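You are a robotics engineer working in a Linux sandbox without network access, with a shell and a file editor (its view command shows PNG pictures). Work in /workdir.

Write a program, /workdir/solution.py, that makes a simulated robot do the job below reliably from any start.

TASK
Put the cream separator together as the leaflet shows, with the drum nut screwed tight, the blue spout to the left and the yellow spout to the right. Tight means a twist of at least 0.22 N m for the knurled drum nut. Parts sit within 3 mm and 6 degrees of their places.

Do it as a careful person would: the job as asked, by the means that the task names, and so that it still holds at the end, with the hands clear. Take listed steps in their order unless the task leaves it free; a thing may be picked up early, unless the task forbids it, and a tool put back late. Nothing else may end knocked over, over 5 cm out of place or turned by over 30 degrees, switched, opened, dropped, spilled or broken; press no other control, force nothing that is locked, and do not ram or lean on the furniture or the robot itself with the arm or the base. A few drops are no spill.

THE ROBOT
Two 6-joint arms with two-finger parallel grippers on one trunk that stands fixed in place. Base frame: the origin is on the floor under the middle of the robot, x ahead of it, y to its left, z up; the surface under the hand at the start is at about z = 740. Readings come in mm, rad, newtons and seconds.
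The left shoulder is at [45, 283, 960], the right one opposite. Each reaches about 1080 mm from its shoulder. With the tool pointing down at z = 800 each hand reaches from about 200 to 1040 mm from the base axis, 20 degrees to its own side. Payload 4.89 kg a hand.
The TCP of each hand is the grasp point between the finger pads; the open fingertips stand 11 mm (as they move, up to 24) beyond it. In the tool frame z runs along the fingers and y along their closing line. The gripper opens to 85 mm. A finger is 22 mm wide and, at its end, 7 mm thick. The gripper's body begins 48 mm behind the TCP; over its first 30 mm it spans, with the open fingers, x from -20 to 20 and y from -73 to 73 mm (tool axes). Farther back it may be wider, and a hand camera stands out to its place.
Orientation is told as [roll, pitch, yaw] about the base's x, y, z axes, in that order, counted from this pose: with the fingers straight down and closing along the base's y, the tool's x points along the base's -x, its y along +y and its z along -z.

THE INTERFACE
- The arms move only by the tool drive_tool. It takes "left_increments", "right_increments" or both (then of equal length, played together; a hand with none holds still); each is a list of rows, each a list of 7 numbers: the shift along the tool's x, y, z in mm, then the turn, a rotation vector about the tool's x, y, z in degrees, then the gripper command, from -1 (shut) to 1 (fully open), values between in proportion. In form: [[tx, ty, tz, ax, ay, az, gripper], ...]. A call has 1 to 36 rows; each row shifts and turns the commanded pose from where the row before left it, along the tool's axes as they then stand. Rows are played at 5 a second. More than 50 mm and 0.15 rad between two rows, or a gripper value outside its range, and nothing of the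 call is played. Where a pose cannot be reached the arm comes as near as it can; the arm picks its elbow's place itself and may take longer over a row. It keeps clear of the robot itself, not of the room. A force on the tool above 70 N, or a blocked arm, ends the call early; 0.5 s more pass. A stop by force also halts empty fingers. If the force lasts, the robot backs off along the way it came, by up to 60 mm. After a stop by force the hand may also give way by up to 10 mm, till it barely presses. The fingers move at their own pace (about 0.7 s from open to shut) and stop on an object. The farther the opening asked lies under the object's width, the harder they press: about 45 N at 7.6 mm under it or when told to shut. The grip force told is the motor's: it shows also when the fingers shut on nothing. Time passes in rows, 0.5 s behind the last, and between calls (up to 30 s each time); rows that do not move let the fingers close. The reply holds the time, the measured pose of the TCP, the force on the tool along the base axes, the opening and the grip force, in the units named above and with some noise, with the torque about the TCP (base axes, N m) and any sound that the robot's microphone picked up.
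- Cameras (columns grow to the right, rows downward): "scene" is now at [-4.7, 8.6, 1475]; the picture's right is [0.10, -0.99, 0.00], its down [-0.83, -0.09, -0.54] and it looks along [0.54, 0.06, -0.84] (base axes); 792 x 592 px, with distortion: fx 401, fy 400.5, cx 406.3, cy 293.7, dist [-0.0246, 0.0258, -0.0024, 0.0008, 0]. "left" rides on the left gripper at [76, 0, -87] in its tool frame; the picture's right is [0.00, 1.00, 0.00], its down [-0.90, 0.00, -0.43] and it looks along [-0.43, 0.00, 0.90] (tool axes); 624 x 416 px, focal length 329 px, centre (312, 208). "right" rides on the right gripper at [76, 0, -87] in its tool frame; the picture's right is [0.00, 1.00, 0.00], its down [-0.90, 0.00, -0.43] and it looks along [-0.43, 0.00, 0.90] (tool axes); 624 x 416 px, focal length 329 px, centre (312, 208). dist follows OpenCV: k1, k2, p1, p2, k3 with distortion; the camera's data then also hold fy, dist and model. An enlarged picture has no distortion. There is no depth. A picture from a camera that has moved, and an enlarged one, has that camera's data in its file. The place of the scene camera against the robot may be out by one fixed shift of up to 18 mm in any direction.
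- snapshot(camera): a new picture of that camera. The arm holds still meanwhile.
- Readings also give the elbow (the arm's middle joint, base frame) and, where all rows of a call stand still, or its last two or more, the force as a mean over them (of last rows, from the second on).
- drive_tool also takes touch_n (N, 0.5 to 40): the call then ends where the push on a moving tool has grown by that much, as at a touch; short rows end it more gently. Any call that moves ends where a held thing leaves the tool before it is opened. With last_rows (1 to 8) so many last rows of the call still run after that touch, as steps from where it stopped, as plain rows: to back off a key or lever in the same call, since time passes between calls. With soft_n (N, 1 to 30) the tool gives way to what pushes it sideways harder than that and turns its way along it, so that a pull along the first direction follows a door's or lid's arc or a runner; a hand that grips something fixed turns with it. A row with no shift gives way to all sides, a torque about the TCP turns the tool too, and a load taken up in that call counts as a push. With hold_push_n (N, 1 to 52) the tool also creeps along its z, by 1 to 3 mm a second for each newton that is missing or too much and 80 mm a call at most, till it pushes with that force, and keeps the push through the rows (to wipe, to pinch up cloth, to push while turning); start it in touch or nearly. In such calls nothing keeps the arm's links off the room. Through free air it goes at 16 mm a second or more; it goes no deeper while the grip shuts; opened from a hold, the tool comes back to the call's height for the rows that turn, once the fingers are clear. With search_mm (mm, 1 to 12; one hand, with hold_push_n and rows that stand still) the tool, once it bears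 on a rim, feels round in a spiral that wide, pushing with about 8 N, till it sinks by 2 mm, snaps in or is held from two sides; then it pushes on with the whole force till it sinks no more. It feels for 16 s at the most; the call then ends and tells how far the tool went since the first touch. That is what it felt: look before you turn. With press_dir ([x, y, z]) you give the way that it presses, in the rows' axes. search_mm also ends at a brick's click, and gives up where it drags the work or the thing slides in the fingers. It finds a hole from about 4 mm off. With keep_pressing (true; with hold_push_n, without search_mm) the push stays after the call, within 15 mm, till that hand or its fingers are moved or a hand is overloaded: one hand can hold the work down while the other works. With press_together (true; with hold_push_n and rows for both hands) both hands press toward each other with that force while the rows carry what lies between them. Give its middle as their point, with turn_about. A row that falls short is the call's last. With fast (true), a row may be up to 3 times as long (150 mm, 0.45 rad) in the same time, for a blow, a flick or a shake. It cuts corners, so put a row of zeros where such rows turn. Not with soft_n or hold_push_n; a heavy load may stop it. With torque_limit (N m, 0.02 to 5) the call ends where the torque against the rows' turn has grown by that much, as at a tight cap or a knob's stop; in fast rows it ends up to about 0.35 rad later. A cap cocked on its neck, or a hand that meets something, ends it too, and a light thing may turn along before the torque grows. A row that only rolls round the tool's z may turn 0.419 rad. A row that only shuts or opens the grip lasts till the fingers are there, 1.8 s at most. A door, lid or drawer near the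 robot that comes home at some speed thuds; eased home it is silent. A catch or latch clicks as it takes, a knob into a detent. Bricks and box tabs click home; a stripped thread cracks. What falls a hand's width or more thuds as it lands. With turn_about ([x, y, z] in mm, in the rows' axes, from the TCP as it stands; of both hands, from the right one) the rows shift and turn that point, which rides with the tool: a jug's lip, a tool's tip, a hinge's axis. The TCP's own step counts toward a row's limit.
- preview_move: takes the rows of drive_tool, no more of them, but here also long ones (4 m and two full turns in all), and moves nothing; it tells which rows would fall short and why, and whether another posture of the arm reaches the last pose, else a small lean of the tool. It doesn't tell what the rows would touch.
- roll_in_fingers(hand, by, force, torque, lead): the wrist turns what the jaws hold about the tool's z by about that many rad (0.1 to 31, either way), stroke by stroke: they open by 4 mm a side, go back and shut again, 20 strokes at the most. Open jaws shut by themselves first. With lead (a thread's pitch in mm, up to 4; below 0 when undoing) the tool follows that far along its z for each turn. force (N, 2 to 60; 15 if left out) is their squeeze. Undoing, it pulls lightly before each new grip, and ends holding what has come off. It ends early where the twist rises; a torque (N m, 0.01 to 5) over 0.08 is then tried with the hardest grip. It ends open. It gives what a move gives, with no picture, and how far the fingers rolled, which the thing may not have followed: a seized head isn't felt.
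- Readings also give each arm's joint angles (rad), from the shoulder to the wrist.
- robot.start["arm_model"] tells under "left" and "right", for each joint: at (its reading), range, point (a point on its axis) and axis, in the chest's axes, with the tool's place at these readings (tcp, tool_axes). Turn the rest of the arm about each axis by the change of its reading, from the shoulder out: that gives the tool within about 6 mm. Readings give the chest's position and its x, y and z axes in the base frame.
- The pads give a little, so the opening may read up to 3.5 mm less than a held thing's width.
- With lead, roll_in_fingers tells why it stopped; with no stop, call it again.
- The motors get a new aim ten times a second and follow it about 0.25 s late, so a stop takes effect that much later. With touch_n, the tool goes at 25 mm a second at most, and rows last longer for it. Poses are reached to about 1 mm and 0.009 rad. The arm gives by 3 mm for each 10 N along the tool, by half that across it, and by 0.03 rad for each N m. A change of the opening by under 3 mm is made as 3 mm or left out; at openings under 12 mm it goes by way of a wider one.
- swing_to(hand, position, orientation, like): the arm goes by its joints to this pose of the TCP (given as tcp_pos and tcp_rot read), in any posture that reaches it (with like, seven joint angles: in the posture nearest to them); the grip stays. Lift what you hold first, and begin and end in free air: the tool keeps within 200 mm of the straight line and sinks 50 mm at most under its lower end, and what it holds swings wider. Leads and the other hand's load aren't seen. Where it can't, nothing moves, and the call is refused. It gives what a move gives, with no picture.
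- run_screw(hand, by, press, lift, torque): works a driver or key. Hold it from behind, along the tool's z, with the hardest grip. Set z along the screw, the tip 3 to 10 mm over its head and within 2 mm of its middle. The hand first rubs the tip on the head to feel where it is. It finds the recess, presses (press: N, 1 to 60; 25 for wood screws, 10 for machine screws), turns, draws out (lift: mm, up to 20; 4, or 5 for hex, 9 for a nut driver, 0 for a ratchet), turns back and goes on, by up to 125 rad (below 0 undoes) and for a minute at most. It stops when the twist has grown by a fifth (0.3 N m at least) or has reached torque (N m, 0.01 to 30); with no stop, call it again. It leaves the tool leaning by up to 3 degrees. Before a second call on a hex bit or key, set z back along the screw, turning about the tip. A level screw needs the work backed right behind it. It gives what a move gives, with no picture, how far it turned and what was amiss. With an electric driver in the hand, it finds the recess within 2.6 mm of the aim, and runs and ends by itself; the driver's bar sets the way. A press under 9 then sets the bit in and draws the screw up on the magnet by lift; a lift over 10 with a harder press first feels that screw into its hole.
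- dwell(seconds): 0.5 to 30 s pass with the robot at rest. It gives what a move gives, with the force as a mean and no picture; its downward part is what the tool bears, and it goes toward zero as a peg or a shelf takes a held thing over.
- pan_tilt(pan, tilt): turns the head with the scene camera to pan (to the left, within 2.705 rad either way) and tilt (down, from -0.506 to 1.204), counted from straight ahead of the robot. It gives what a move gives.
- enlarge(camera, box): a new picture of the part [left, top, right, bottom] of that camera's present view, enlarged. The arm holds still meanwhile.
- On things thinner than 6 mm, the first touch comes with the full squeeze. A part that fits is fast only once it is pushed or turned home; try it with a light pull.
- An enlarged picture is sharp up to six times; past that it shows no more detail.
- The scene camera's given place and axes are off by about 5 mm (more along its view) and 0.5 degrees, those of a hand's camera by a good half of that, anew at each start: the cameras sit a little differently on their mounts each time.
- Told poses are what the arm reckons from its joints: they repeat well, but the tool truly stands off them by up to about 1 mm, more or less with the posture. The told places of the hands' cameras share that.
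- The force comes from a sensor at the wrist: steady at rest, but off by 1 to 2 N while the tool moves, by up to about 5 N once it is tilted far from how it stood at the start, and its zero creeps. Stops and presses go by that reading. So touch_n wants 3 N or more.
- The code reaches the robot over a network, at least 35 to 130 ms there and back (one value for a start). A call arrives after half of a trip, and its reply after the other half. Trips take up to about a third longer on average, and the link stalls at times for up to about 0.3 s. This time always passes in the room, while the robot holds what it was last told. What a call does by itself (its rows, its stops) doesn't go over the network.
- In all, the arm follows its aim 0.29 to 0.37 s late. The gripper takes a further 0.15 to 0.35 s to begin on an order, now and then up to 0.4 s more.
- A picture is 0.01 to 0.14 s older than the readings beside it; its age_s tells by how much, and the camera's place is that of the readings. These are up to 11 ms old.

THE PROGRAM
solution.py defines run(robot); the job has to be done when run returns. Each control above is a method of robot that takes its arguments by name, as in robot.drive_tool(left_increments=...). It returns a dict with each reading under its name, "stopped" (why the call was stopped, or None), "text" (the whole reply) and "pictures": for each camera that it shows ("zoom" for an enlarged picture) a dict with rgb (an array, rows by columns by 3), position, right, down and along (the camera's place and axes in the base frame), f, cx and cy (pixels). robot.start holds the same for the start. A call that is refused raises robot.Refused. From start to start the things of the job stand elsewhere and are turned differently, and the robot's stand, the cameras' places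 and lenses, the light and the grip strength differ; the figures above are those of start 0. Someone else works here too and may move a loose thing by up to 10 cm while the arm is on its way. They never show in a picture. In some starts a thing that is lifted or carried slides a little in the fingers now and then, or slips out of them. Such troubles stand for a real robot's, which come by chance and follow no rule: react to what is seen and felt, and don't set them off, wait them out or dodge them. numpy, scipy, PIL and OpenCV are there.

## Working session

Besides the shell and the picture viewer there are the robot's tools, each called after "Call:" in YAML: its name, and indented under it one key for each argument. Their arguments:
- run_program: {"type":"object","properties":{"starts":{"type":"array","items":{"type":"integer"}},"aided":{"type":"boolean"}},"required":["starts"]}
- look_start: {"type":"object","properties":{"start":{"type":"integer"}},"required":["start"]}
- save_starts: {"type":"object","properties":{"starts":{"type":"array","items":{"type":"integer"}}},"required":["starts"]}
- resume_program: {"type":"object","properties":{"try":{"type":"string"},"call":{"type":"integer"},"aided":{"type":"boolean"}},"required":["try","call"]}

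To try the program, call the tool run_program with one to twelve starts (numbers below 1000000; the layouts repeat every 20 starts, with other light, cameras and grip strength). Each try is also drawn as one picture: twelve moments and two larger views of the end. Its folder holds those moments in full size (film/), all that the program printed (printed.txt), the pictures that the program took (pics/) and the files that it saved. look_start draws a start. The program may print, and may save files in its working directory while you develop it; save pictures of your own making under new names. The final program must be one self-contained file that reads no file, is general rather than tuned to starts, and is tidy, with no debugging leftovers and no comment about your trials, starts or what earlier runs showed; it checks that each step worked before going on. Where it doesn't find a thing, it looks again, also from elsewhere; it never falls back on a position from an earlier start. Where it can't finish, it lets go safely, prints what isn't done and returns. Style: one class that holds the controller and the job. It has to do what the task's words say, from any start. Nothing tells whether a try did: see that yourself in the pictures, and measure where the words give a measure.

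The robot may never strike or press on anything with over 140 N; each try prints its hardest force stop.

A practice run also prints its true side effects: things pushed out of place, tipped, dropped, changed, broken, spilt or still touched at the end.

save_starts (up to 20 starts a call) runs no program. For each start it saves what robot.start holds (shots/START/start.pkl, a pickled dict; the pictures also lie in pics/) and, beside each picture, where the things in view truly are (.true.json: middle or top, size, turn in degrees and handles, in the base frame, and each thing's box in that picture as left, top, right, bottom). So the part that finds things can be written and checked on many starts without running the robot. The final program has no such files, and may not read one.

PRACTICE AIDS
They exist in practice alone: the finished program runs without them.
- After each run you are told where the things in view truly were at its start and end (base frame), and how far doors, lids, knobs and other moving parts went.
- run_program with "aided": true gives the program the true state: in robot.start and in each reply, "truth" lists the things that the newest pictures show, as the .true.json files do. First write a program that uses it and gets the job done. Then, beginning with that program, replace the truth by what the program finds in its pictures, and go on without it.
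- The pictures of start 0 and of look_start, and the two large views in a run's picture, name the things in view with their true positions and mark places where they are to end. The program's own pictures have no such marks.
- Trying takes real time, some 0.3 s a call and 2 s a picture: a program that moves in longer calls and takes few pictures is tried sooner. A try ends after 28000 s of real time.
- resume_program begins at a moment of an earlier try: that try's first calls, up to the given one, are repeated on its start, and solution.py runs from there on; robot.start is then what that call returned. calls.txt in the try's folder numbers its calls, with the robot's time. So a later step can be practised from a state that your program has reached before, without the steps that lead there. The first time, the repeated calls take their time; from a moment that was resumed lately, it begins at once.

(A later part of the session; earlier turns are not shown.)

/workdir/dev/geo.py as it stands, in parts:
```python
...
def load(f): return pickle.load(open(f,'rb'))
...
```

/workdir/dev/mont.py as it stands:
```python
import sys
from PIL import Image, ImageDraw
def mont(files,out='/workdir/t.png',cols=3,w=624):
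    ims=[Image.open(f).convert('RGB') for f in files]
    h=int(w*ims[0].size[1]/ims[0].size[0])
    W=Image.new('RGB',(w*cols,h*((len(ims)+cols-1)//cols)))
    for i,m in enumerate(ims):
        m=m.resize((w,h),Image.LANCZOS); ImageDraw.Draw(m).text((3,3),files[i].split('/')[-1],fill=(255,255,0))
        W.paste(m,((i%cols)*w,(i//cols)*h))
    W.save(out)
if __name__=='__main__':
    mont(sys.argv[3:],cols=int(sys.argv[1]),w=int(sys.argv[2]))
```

View /workdir/t.png

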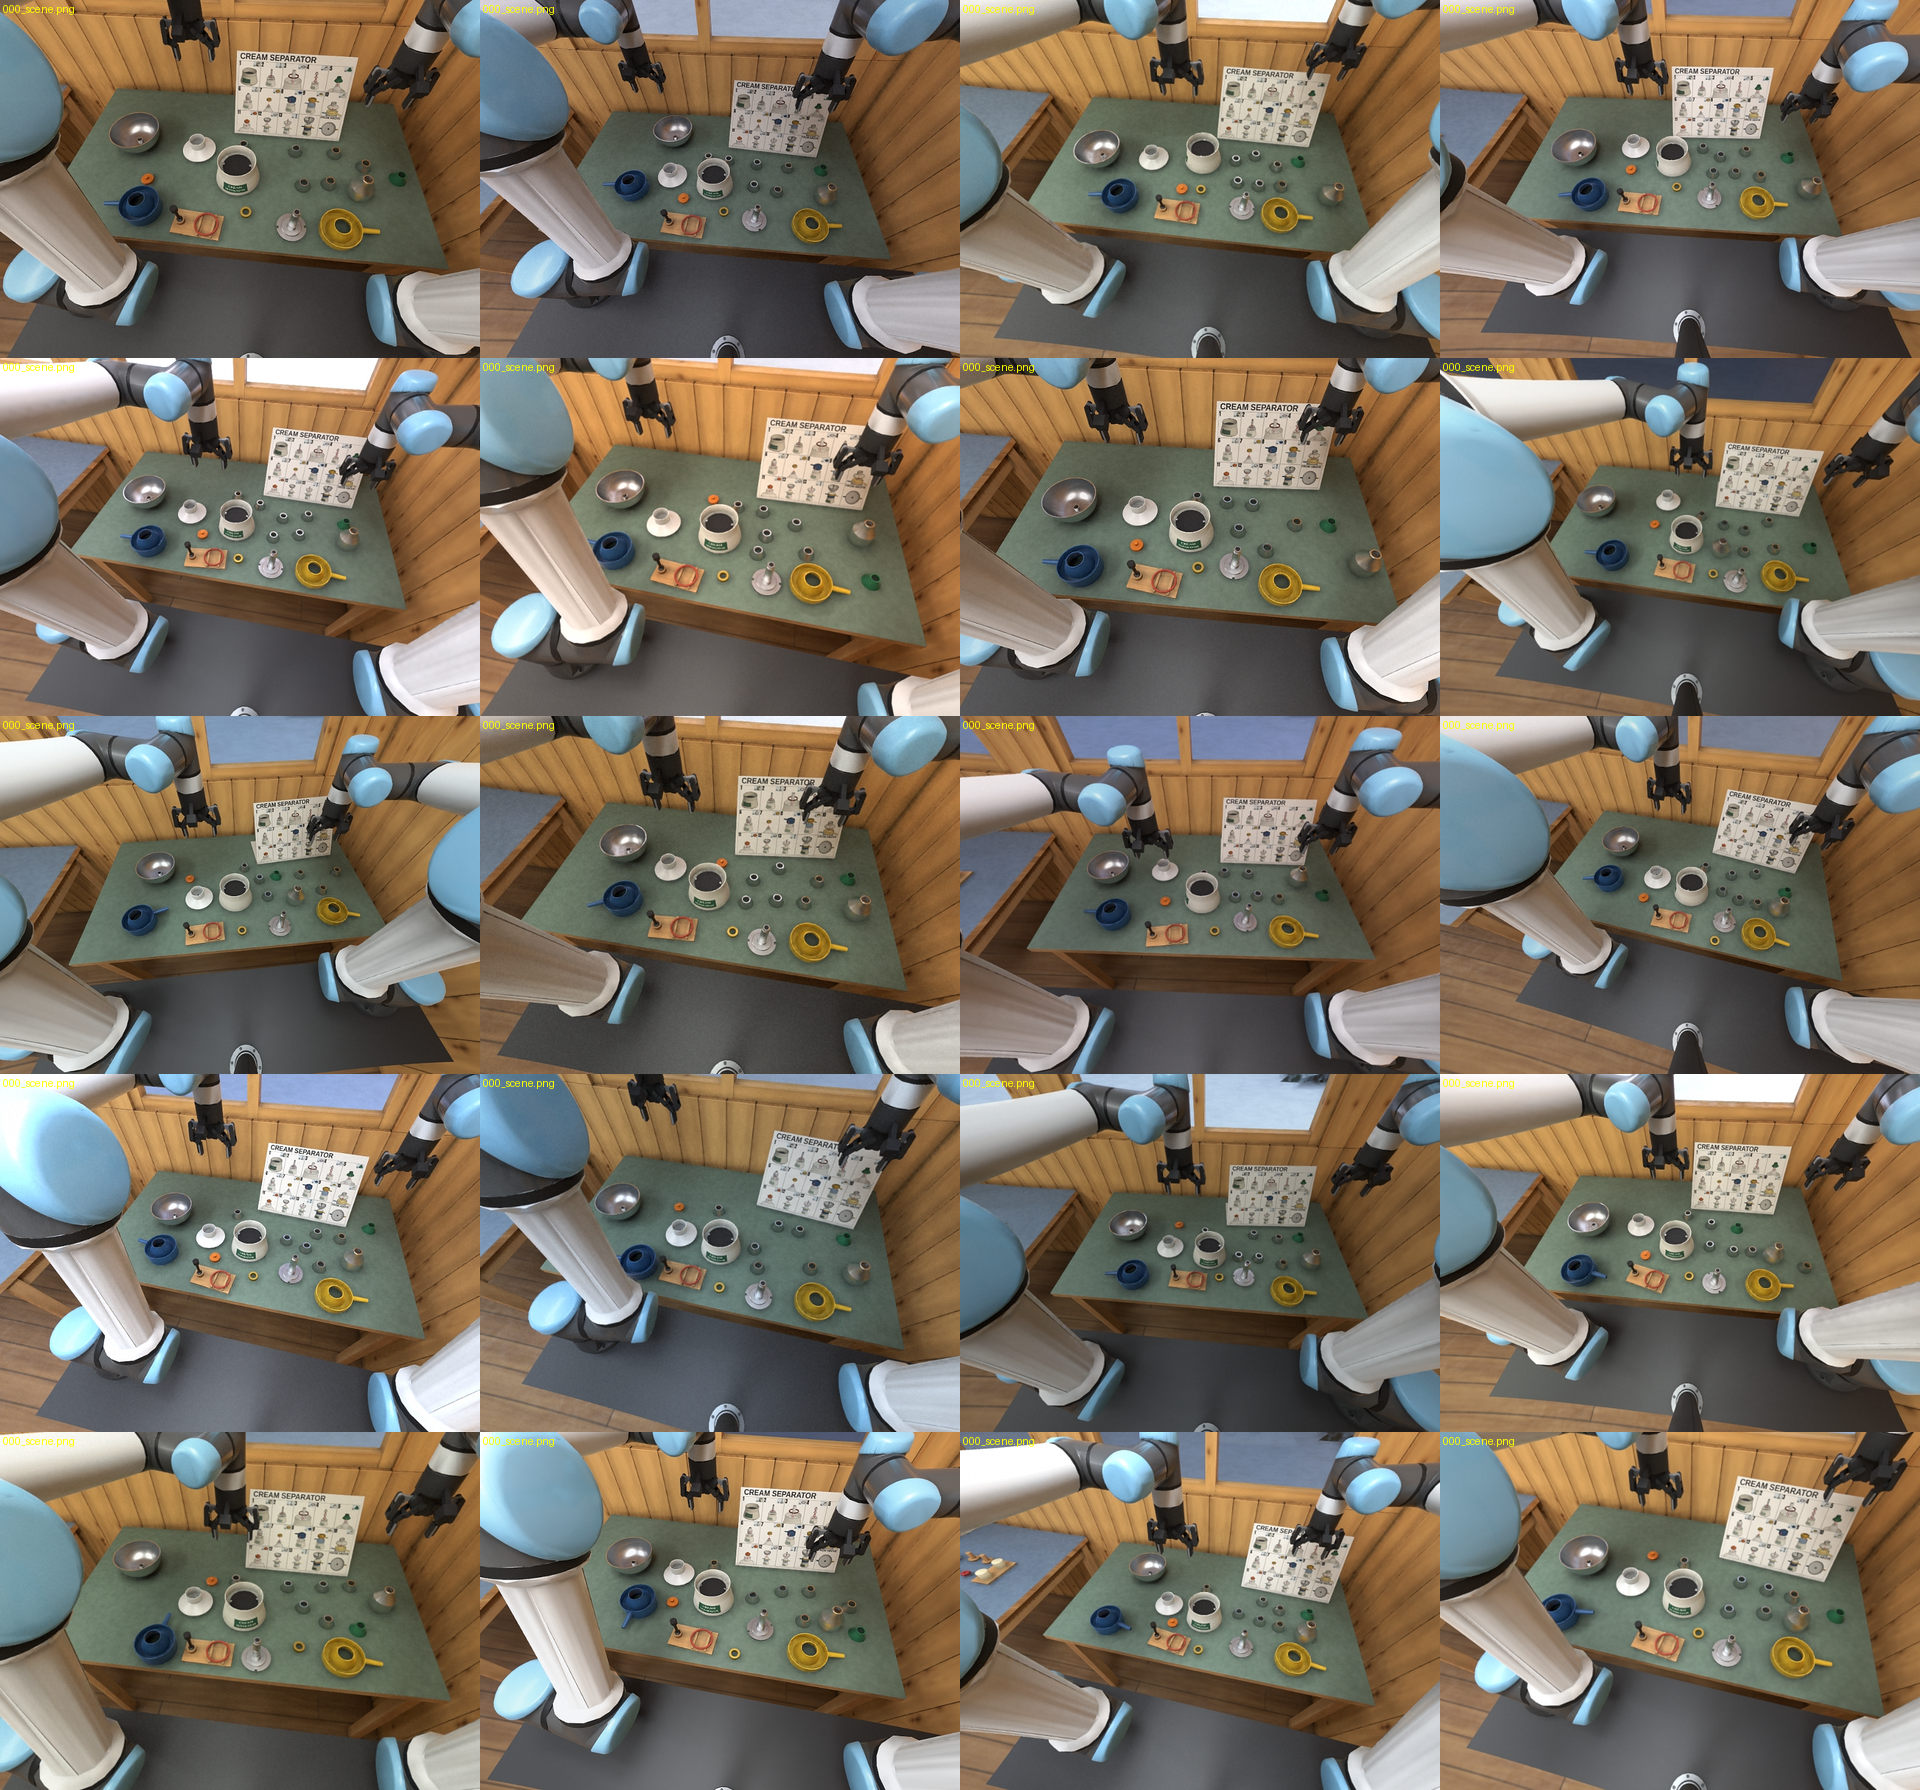

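View /workdir/runs/001_start0/leaf.png

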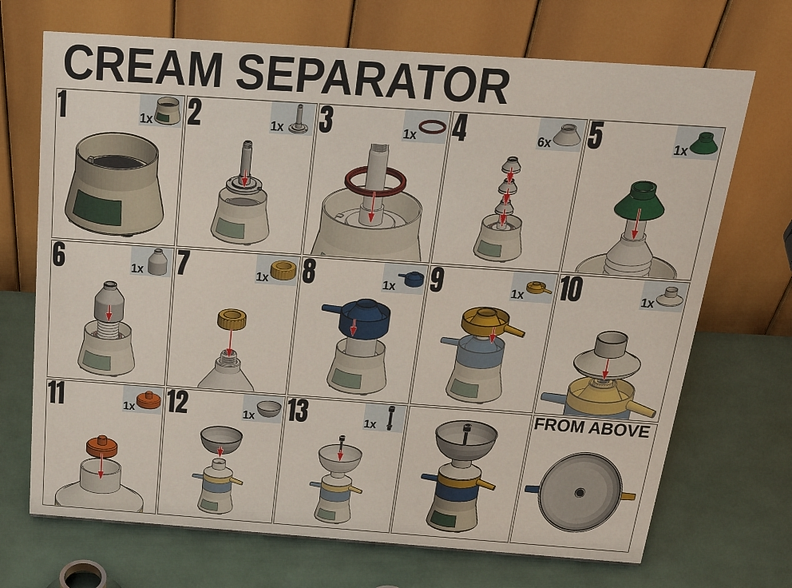

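View /workdir/runs/001_start0/l4.png

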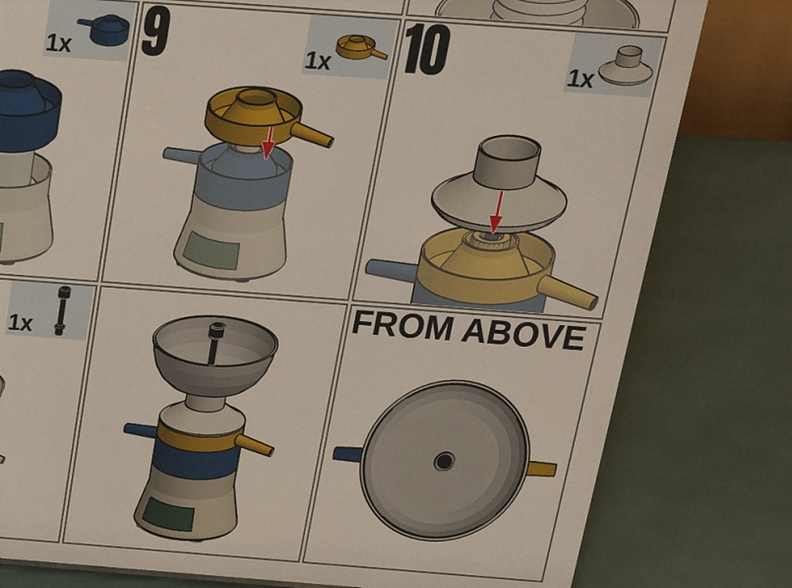

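```bash
cd /workdir/dev; cat > t3.py <<'E'
import pickle,numpy as np,cv2,json
from PIL import Image
out=[]
for s in range(20):
    st=pickle.load(open(f'/workdir/shots/{s}/start.pkl','rb')); p=st['pictures']['scene']
    xs=np.arange(1050,50,-4.); ys=np.arange(900,-900,-4.)
    P=np.stack([*np.meshgrid(xs,ys,indexing='ij'),np.full((len(xs),len(ys)),740.)],-1)
    M=np.array([p['right'],p['down'],p['along']]).T; q=(P-p['position'])@M
    K=np.array([[p['f'],0,p['cx']],[0,p.get('fy',p['f']),p['cy']],[0,0,1]])
    uv=cv2.projectPoints(q.reshape(-1,3),np.zeros(3),np.zeros(3),K,np.array(p.get('dist',[0]*5),float))[0].reshape(len(xs),len(ys),2).astype(np.float32)
    im=cv2.remap(p['rgb'],uv[...,0]-.5,uv[...,1]-.5,cv2.INTER_LINEAR)
    for x in range(200,1001,200): im[int((1050-x)/4),::3]=(255,255,0)
    for y in range(-800,801,200): im[::3,int((900-y)/4)]=(255,255,0)
    cv2.putText(im,str(s),(5,20),0,.7,(255,0,0),2)
    out.append(im)
Image.fromarray(np.vstack([np.hstack(out[i:i+4]) for i in range(0,20,4)])).save('/workdir/t.png')
E
python3 t3.py; cp ../t.png ../t0.png; python3 mont.py 3 624 ../runs/003_start0/Lm{0,1,4,5,6}.png ../runs/011_start2/sv_left1.png
```

```text
(no output)
```

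View /workdir/t0.png

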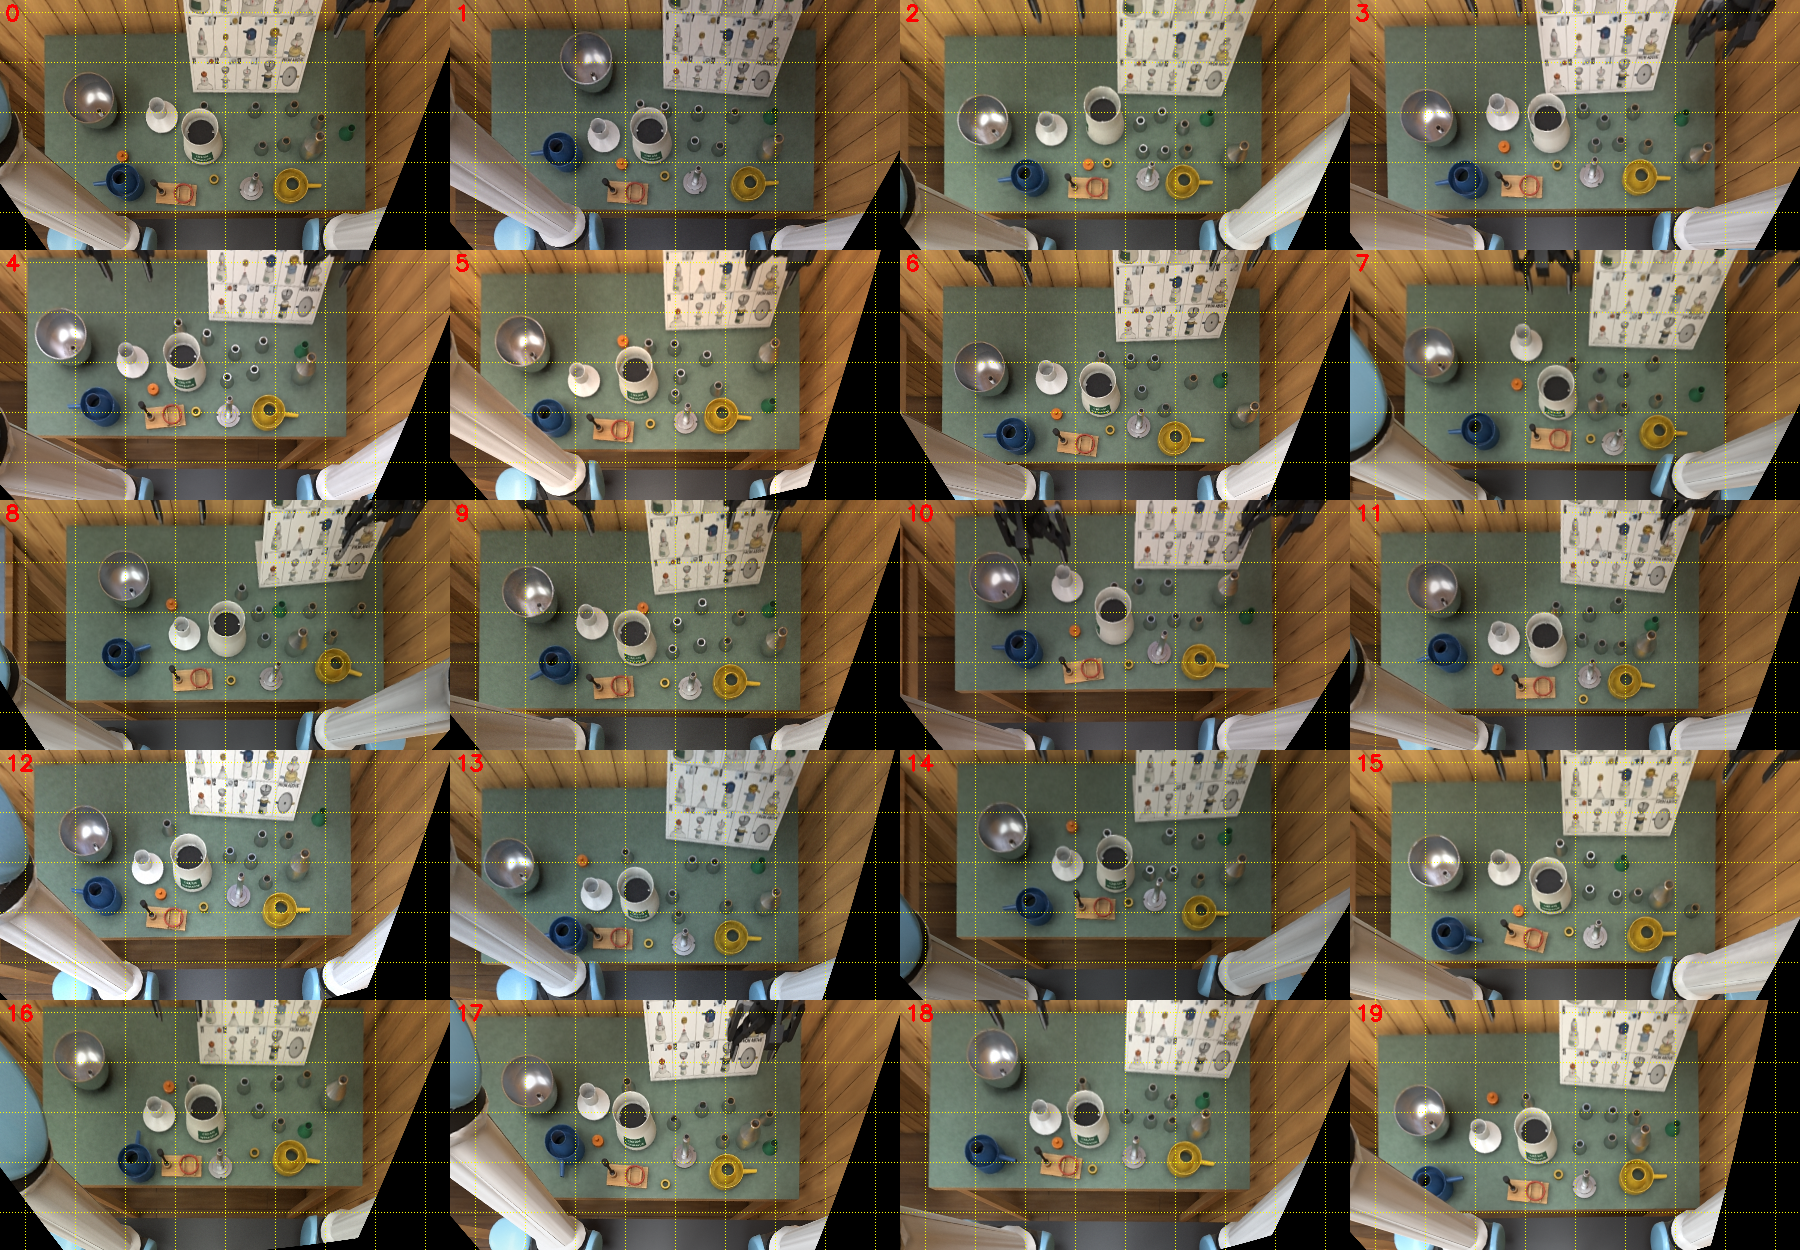

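View /workdir/t.png

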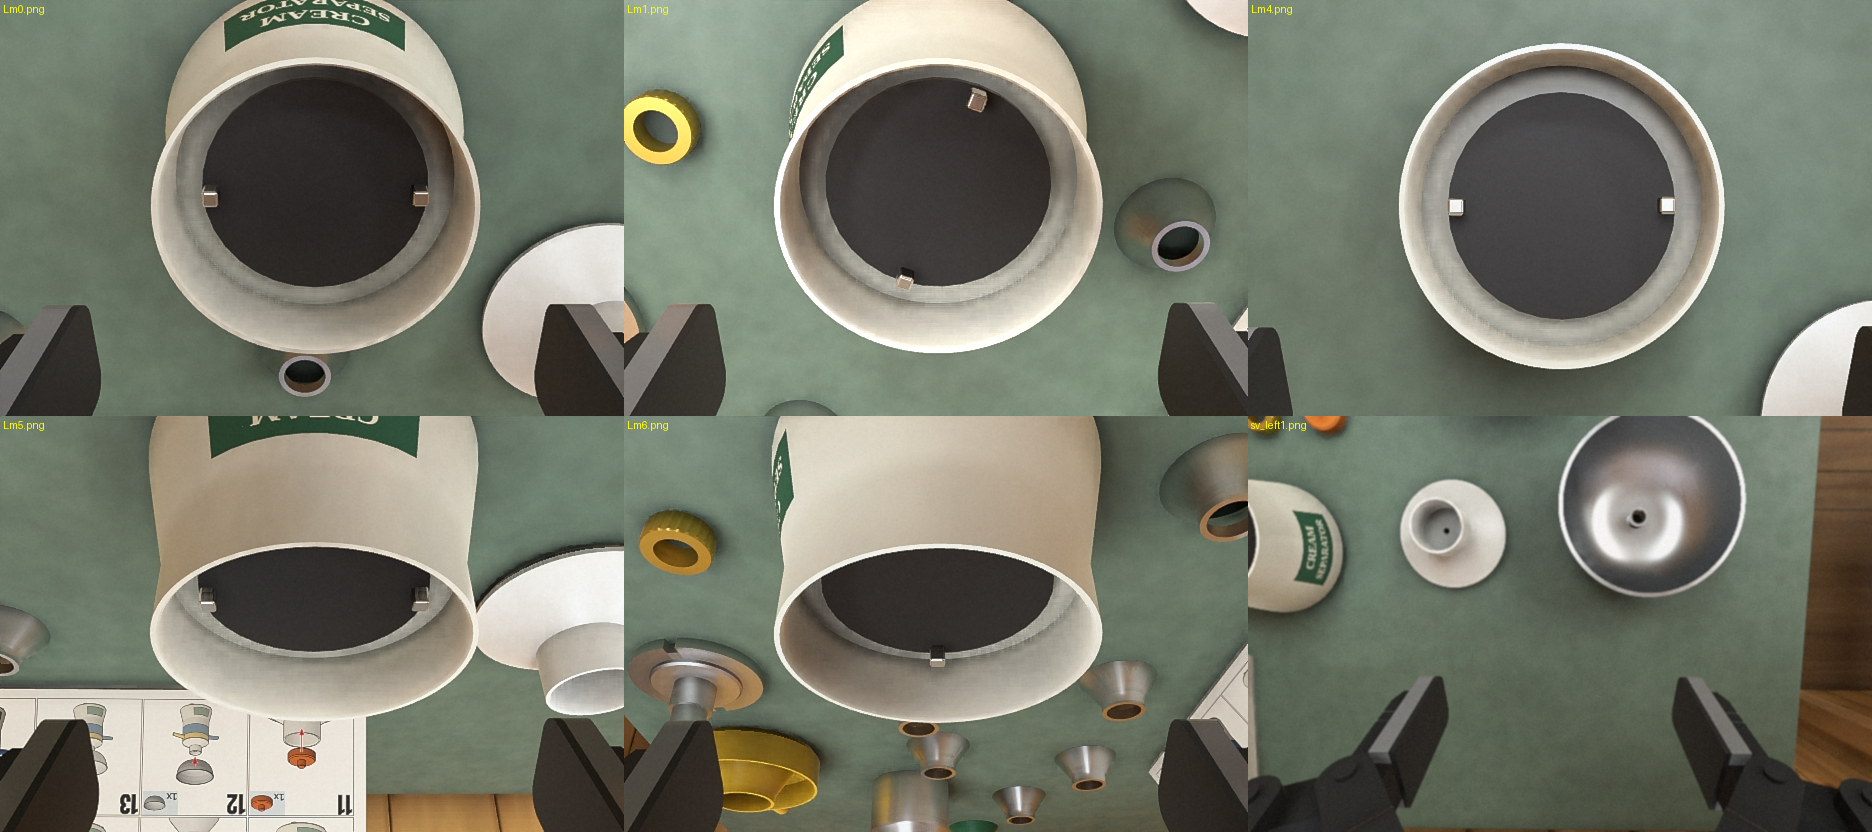

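```bash
cd /workdir/dev; python3 mont.py 2 900 ../shots/8/pics/000_scene.png ../shots/10/pics/000_scene.png ../runs/011_start8/sv_right{1,2}.png; python3 - <<'E'
import json
for s in range(20):
    T=json.load(open(f'/workdir/shots/{s}/pics/000_scene.true.json'))['things']
    T=sorted(T,key=lambda t:t['centre'][1])[:2]
    print(s,[(t['name'],t['centre'][:2]) for t in T])
E
```

```text
0 [('parting disc', [516.0, -473.0]), ('cone disc', [559.0, -359.0])]
1 [('parting disc', [583.0, -372.0]), ('drum hood', [438.0, -356.0])]
2 [('drum hood', [421.0, -418.0]), ('parting disc', [588.0, -325.0])]
3 [('drum hood', [392.0, -455.0]), ('parting disc', [561.0, -416.0])]
4 [('parting disc', [658.0, -314.0]), ('drum hood', [556.0, -310.0])]
5 [('parting disc', [436.0, -373.0]), ('drum hood', [607.0, -349.0])]
6 [('drum hood', [389.0, -464.0]), ('parting disc', [547.0, -388.0])]
7 [('parting disc', [489.0, -483.0]), ('cream spout', [324.0, -343.0])]
8 [('cone disc', [618.0, -540.0]), ('cream spout', [377.0, -457.0])]
9 [('drum hood', [460.0, -372.0]), ('parting disc', [611.0, -369.0])]
10 [('parting disc', [599.0, -493.0]), ('drum hood', [678.0, -392.0])]
11 [('parting disc', [548.0, -308.0]), ('drum hood', [445.0, -267.0])]
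12 [('parting disc', [782.0, -370.0]), ('drum hood', [564.0, -273.0])]
13 [('drum hood', [435.0, -358.0]), ('parting disc', [602.0, -336.0])]
14 [('drum hood', [557.0, -420.0]), ('parting disc', [718.0, -407.0])]
15 [('cone disc', [407.0, -453.0]), ('drum hood', [449.0, -320.0])]
16 [('drum hood', [650.0, -409.0]), ('parting disc', [532.0, -314.0])]
17 [('parting disc', [464.0, -380.0]), ('cone disc', [579.0, -363.0])]
18 [('parting disc', [664.0, -307.0]), ('drum hood', [542.0, -280.0])]
19 [('parting disc', [529.0, -393.0]), ('cream spout', [329.0, -265.0])]
```

View /workdir/t.png

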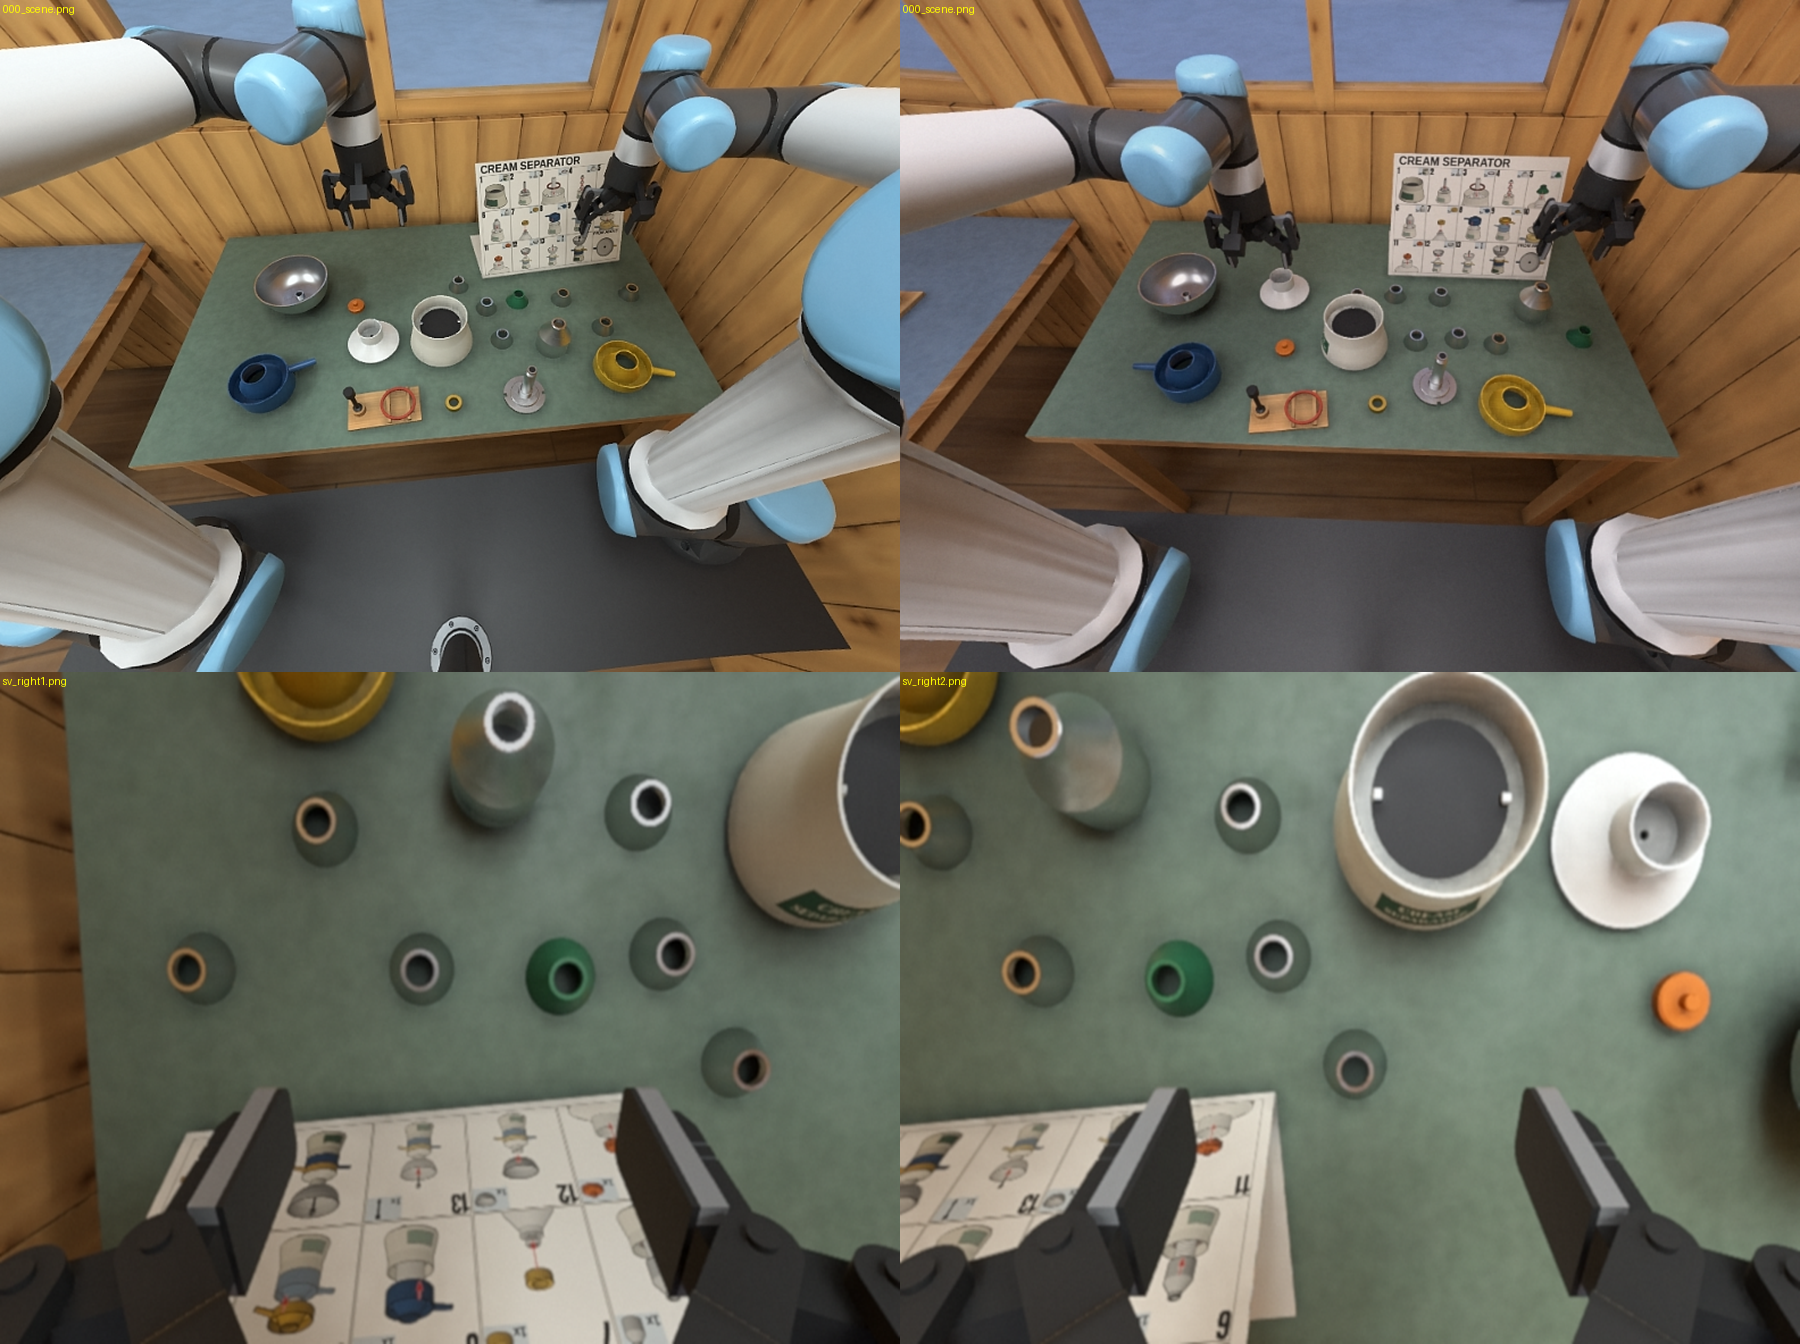

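```bash
cd /workdir/dev; python3 - <<'E'
import pickle,numpy as np,cv2
def back(s,uvs,z):
    p=pickle.load(open(f'/workdir/shots/{s}/start.pkl','rb'))['pictures']['scene']
    K=np.array([[p['f'],0,p['cx']],[0,p.get('fy',p['f']),p['cy']],[0,0,1]])
    n=cv2.undistortPoints(np.array(uvs,float)[:,None]*792/900,K,np.array(p['dist'],float))[:,0]
    d=np.c_[n,np.ones(len(n))]@np.array([p['right'],p['down'],p['along']])
    return np.round(p['position']+d*((z-p['position'][2])/d[:,2:]))
print(back(8,[(790,548),(848,646),(600,432)],0)); print(back(8,[(724,400),(640,232)],740))
print(back(10,[(1676-900,456),(1584-900,228)],740)); print(back(10,[(1575-900,528)],0))
E
python3 - <<'E'
import json,glob
for s in range(20):
    L={}
    for f in glob.glob(f'/workdir/shots/{s}/pics/*.true.json'):
        for t in json.load(open(f))['things']:
            if t['name'] in('leaflet','drying board','milk stopper'): L[t['name']]=(t['centre'],t['size'],t['yaw'])
    print(s,L)
E
tail -30 ../runs/011_start8/printed.txt
```

```text
[[   -2. -1173.     0.]
 [ -244. -1168.     0.]
 [  470.  -644.     0.]]
[[ 278. -625.  740.]
 [ 856. -658.  740.]]
[[ 305. -585.  740.]
 [1003. -619.  740.]]
[[ 334. -715.    0.]]
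0 {}
1 {}
2 {}
3 {}
4 {}
5 {}
6 {}
7 {}
8 {}
9 {}
10 {}
11 {}
12 {}
13 {}
14 {}
15 {}
16 {}
17 {}
18 {}
19 {}
pre 31.3 [447.9, -8.2, 850.6] F [-0.2, 0.2, -0.6] [-0.03, 0.01, -0.02] w 18.4  [([509.0, -9.0, 792.0], 88.0, 0)]
g 33.4 [447.0, -8.3, 850.9] F [-2.6, 0.0, 0.0] [0.01, 0.11, 0.19] w 4.0  [([509.0, -9.0, 792.0], 88.0, 0)]
up 35.1 [446.9, -8.3, 850.9] F [0.0, -0.1, -3.3] [-0.01, 0.08, 0.19] w 4.0  [([509.0, -9.0, 792.0], 88.0, 0)]
turn 36.9 [453.7, 20.7, 851.6] F [-7.8, -3.6, -0.8] [-0.11, 0.11, 0.17] w 4.7  [([509.0, -5.0, 792.0], 83.0, 0)]
turn 39.0 [476.2, 46.4, 850.2] F [-8.7, 4.4, -0.6] [0.05, 0.15, 0.42] w 5.8  [([514.0, -1.0, 792.0], 76.0, 0)]
turn 41.1 [509.1, 57.7, 848.9] F [-1.0, 12.4, -1.0] [0.1, 0.01, 0.52] w 10.1  [([529.0, 0.0, 792.0], 61.0, 0)]
turn 43.2 [542.3, 49.5, 849.5] F [3.5, 12.9, 0.2] [0.12, -0.11, 0.58] w 14.8  [([543.0, -11.0, 792.0], 44.0, 0)]
turn 45.3 [566.8, 26.1, 850.2] F [9.1, 8.2, -0.4] [0.01, -0.19, 0.71] w 19.1  [([546.0, -31.0, 792.0], 26.0, 0)]
turn 47.4 [578.3, -7.7, 852.5] F [15.0, -0.4, -0.1] [-0.11, -0.28, 0.94] w 24.1  [([539.0, -52.0, 793.0], 7.0, 1)]
open 49.7 [580.8, -7.8, 851.5] F [2.4, -1.1, 0.0] [-0.07, 0.13, 0.69] w 21.2  [([539.0, -52.0, 792.0], 7.0, 0)]
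STOP stopped in row 4 (left hand): the held thing left the tool; the commanded pose is now the measured one
up 51.1 [571.9, -8.4, 962.5] F [-0.2, 0.4, -0.8] [-0.05, -0.04, -0.02] w 17.6 stopped in row 4 (left hand): the held t [([540.0, -50.0, 792.0], 5.0, 0)]
```

```bash
cd /workdir/runs; ls 004_start0/*.png 006_start0/*.png 007_start0/*.png 010_start0/*.png | xargs -n1 | sed 's/_start0//' | tr '\n' ' '; cat ../dev/e5.py | head -70
```

```text
004/after.png 004/film.png 004/grip31.png 004/grip5.png 004/grip75.png 004/grip75b.png 004/inhand.png 004/over.png 004/over2.png 004/over3.png 004/palm31.png 004/palm45.png 004/palm85.png 004/side.png 004/side2.png 006/d0_done.png 006/d0_over.png 006/d0_pre.png 006/d1_done.png 006/d2_done.png 006/d3_done.png 006/d4_done.png 006/d5_done.png 006/d5_over.png 006/d6_done.png 006/d6_over.png 006/d7_done.png 006/d7_over.png 006/d7_pre.png 006/film.png 006/seal_done.png 006/seal_g.png 006/seal_h.png 006/seal_low.png 006/seal_mid.png 006/seal_over.png 006/seal_pre.png 006/seal_rel.png 006/seal_up.png 007/d0_done.png 007/d0_over.png 007/d0_pre.png 007/d1_done.png 007/d2_done.png 007/d3_done.png 007/d4_done.png 007/d5_done.png 007/d5_over.png 007/d6_done.png 007/d6_over.png 007/d7_done.png 007/d7_over.png 007/d7_pre.png 007/film.png 007/nut_low.png 007/nut_over.png 007/nut_pre.png 007/seal_done.png 007/seal_g.png 007/seal_h.png 007/seal_low.png 007/seal_mid.png 007/seal_over.png 007/seal_pre.png 007/seal_rel.png 007/seal_up.png 010/blue_done.png 010/blue_h.png 010/blue_low.png 010/blue_over.png 010/blue_pre.png 010/blue_under.png 010/bowl_done.png 010/bowl_h.png 010/bowl_low.png 010/bowl_over.png 010/bowl_pre.png 010/bowl_under.png 010/cham_done.png 010/cham_h.png 010/cham_low.png 010/cham_over.png 010/cham_pre.png 010/cham_under.png 010/film.png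 010/float_done.png 010/float_h.png 010/float_low.png 010/float_over.png 010/float_pre.png 010/float_under.png 010/plug_done.png 010/plug_h.png 010/plug_low.png 010/plug_over.png 010/plug_pre.png 010/plug_under.png 010/yel_done.png 010/yel_h.png 010/yel_low.png 010/yel_over.png 010/yel_pre.png 010/yel_under.png def tip(w): return 11+np.sqrt(57.5**2-(37-(85-w)/2)**2)-44
def Z(a): return Rot.from_euler('z',a,degrees=True).as_matrix()[:2,:2]
def run(robot):
    b=B(robot); h='left'
    b.call('dwell',seconds=.5)
    def P(tag,r):
        print(tag,r['clock'],r[h+'_tcp_pos'],'F',r[h+'_wrist_force'],r[h+'_moment'],'w',r[h+'_width'],r[h+'_finger_force'],(r['stopped'] or '')[:20],[l for l in r['text'].split('\n') if not l.startswith(('left','right','chest','head','clock','stopped'))])
    def S(n,*a,hand=None):
        p=b.shot(hand or h,n,*a); L=[(x['centre'],x['yaw'],x['tilt']) for x in p['truth'] if x['name']==watch]; print(n,L); return L
    def other(): return 'right' if h=='left' else 'left'
    def sg(): return 1 if h=='left' else -1
    M=np.array([470.2,100.2])
    def do(name,tag,c,off,yaw0,yaw1,ztip,w,pre,seat,under,hand):
        nonlocal watch,h
        watch=name; h=hand; c=np.array(c,float)
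        o=other()
        b.move(o,[470,100-sg()*330,1000],ori(sg()*90,0),g=1)
        b.move(h,[*(c+Z(yaw0)@[0,off]),1080],ori(yaw0),g=pre/42.5-1)
        z=740+ztip+tip(w); p=c+Z(yaw0)@[0,off]
        b.move(h,[*p,z+70],settle=1); S(tag+'_h')
        P('pre',b.move(h,[*p,z],step=20,settle=1)); S(tag+'_pre')
        P('g',b.grip(h,0,2))
        zt=z-740+under
        b.move(h,[*p,zt]); p=M+Z(yaw1)@[0,off]
        P('over',b.move(h,[*p,zt],ori(yaw1),settle=2)); S(tag+'_over')
        b.move(o,[470,100-sg()*190,under+25],ori(sg()*90,72),settle=1); S(tag+'_under',[*M,under+15],75 if tag not in('float','plug') else 40,hand=o)
        b.move(o,[470,100-sg()*330,1000],ori(sg()*90,0))
        b.move(h,[*p,z-740+seat+25],step=20,touch_n=6)
        P('low',b.move(h,[*p,z-740+seat-14],step=3,touch_n=6,soft_n=2)); S(tag+'_low')
        P('open',b.grip(h,pre,2))
        b.move(h,[*p,zt+10]); b.move(h,[*M,zt+10],ori(yaw1),g=1,settle=1); S(tag+'_done')
    watch=None
    p0,Ra=b.pose('left')
    for tgt in ([248,400,800],[300,400,800],[300,400,1080],[1200,400,800],[350,-300,800]):
        r=b.call('preview_move',left_increments=[[*map(float,Ra.T@(np.array(tgt)-p0)),0,0,0,1]]); print(tgt,round(b.dt,2),r)
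    b.move('right',[470,-230,1000],ori(0))
    do('skim milk spout','blue',[311,400.3],62.5,-90,-93,39,2.5,16,840,980,'left')
    b.move('left',[470,430,1080],ori(0))
    do('cream spout','yel',[297.8,-242],-62.5,90,87,17,2.5,16,888,990,'right')
    b.move('right',[470,-230,1080],ori(0))
    do('float chamber','cham',[584.5,266],0,0,0,44,57,72,915,990,'left')
    do('float','float',[426.5,423.5],0,0,0,15.5,13,24,945,1020,'left')
    do('milk bowl','bowl',[596,506.4],0,0,0,14,21,36,972,1040,'left')
    do('milk stopper','plug',[280.7,263.8],0,0,0,88,25,42,985,1090,'left')
```

```bash
cd /workdir/dev; R=../runs; python3 mont.py 4 480 $R/004_start0/{inhand,over,after}.png $R/007_start0/{seal_h,seal_over,seal_done,d0_over,d5_over,d5_done,d7_over,d7_done,nut_over}.png $R/010_start0/{blue_h,blue_over,blue_done,yel_over,cham_over,cham_done,float_over,bowl_h,bowl_over,plug_h,plug_over,blue_under}.png
```

```text
(no output)
```

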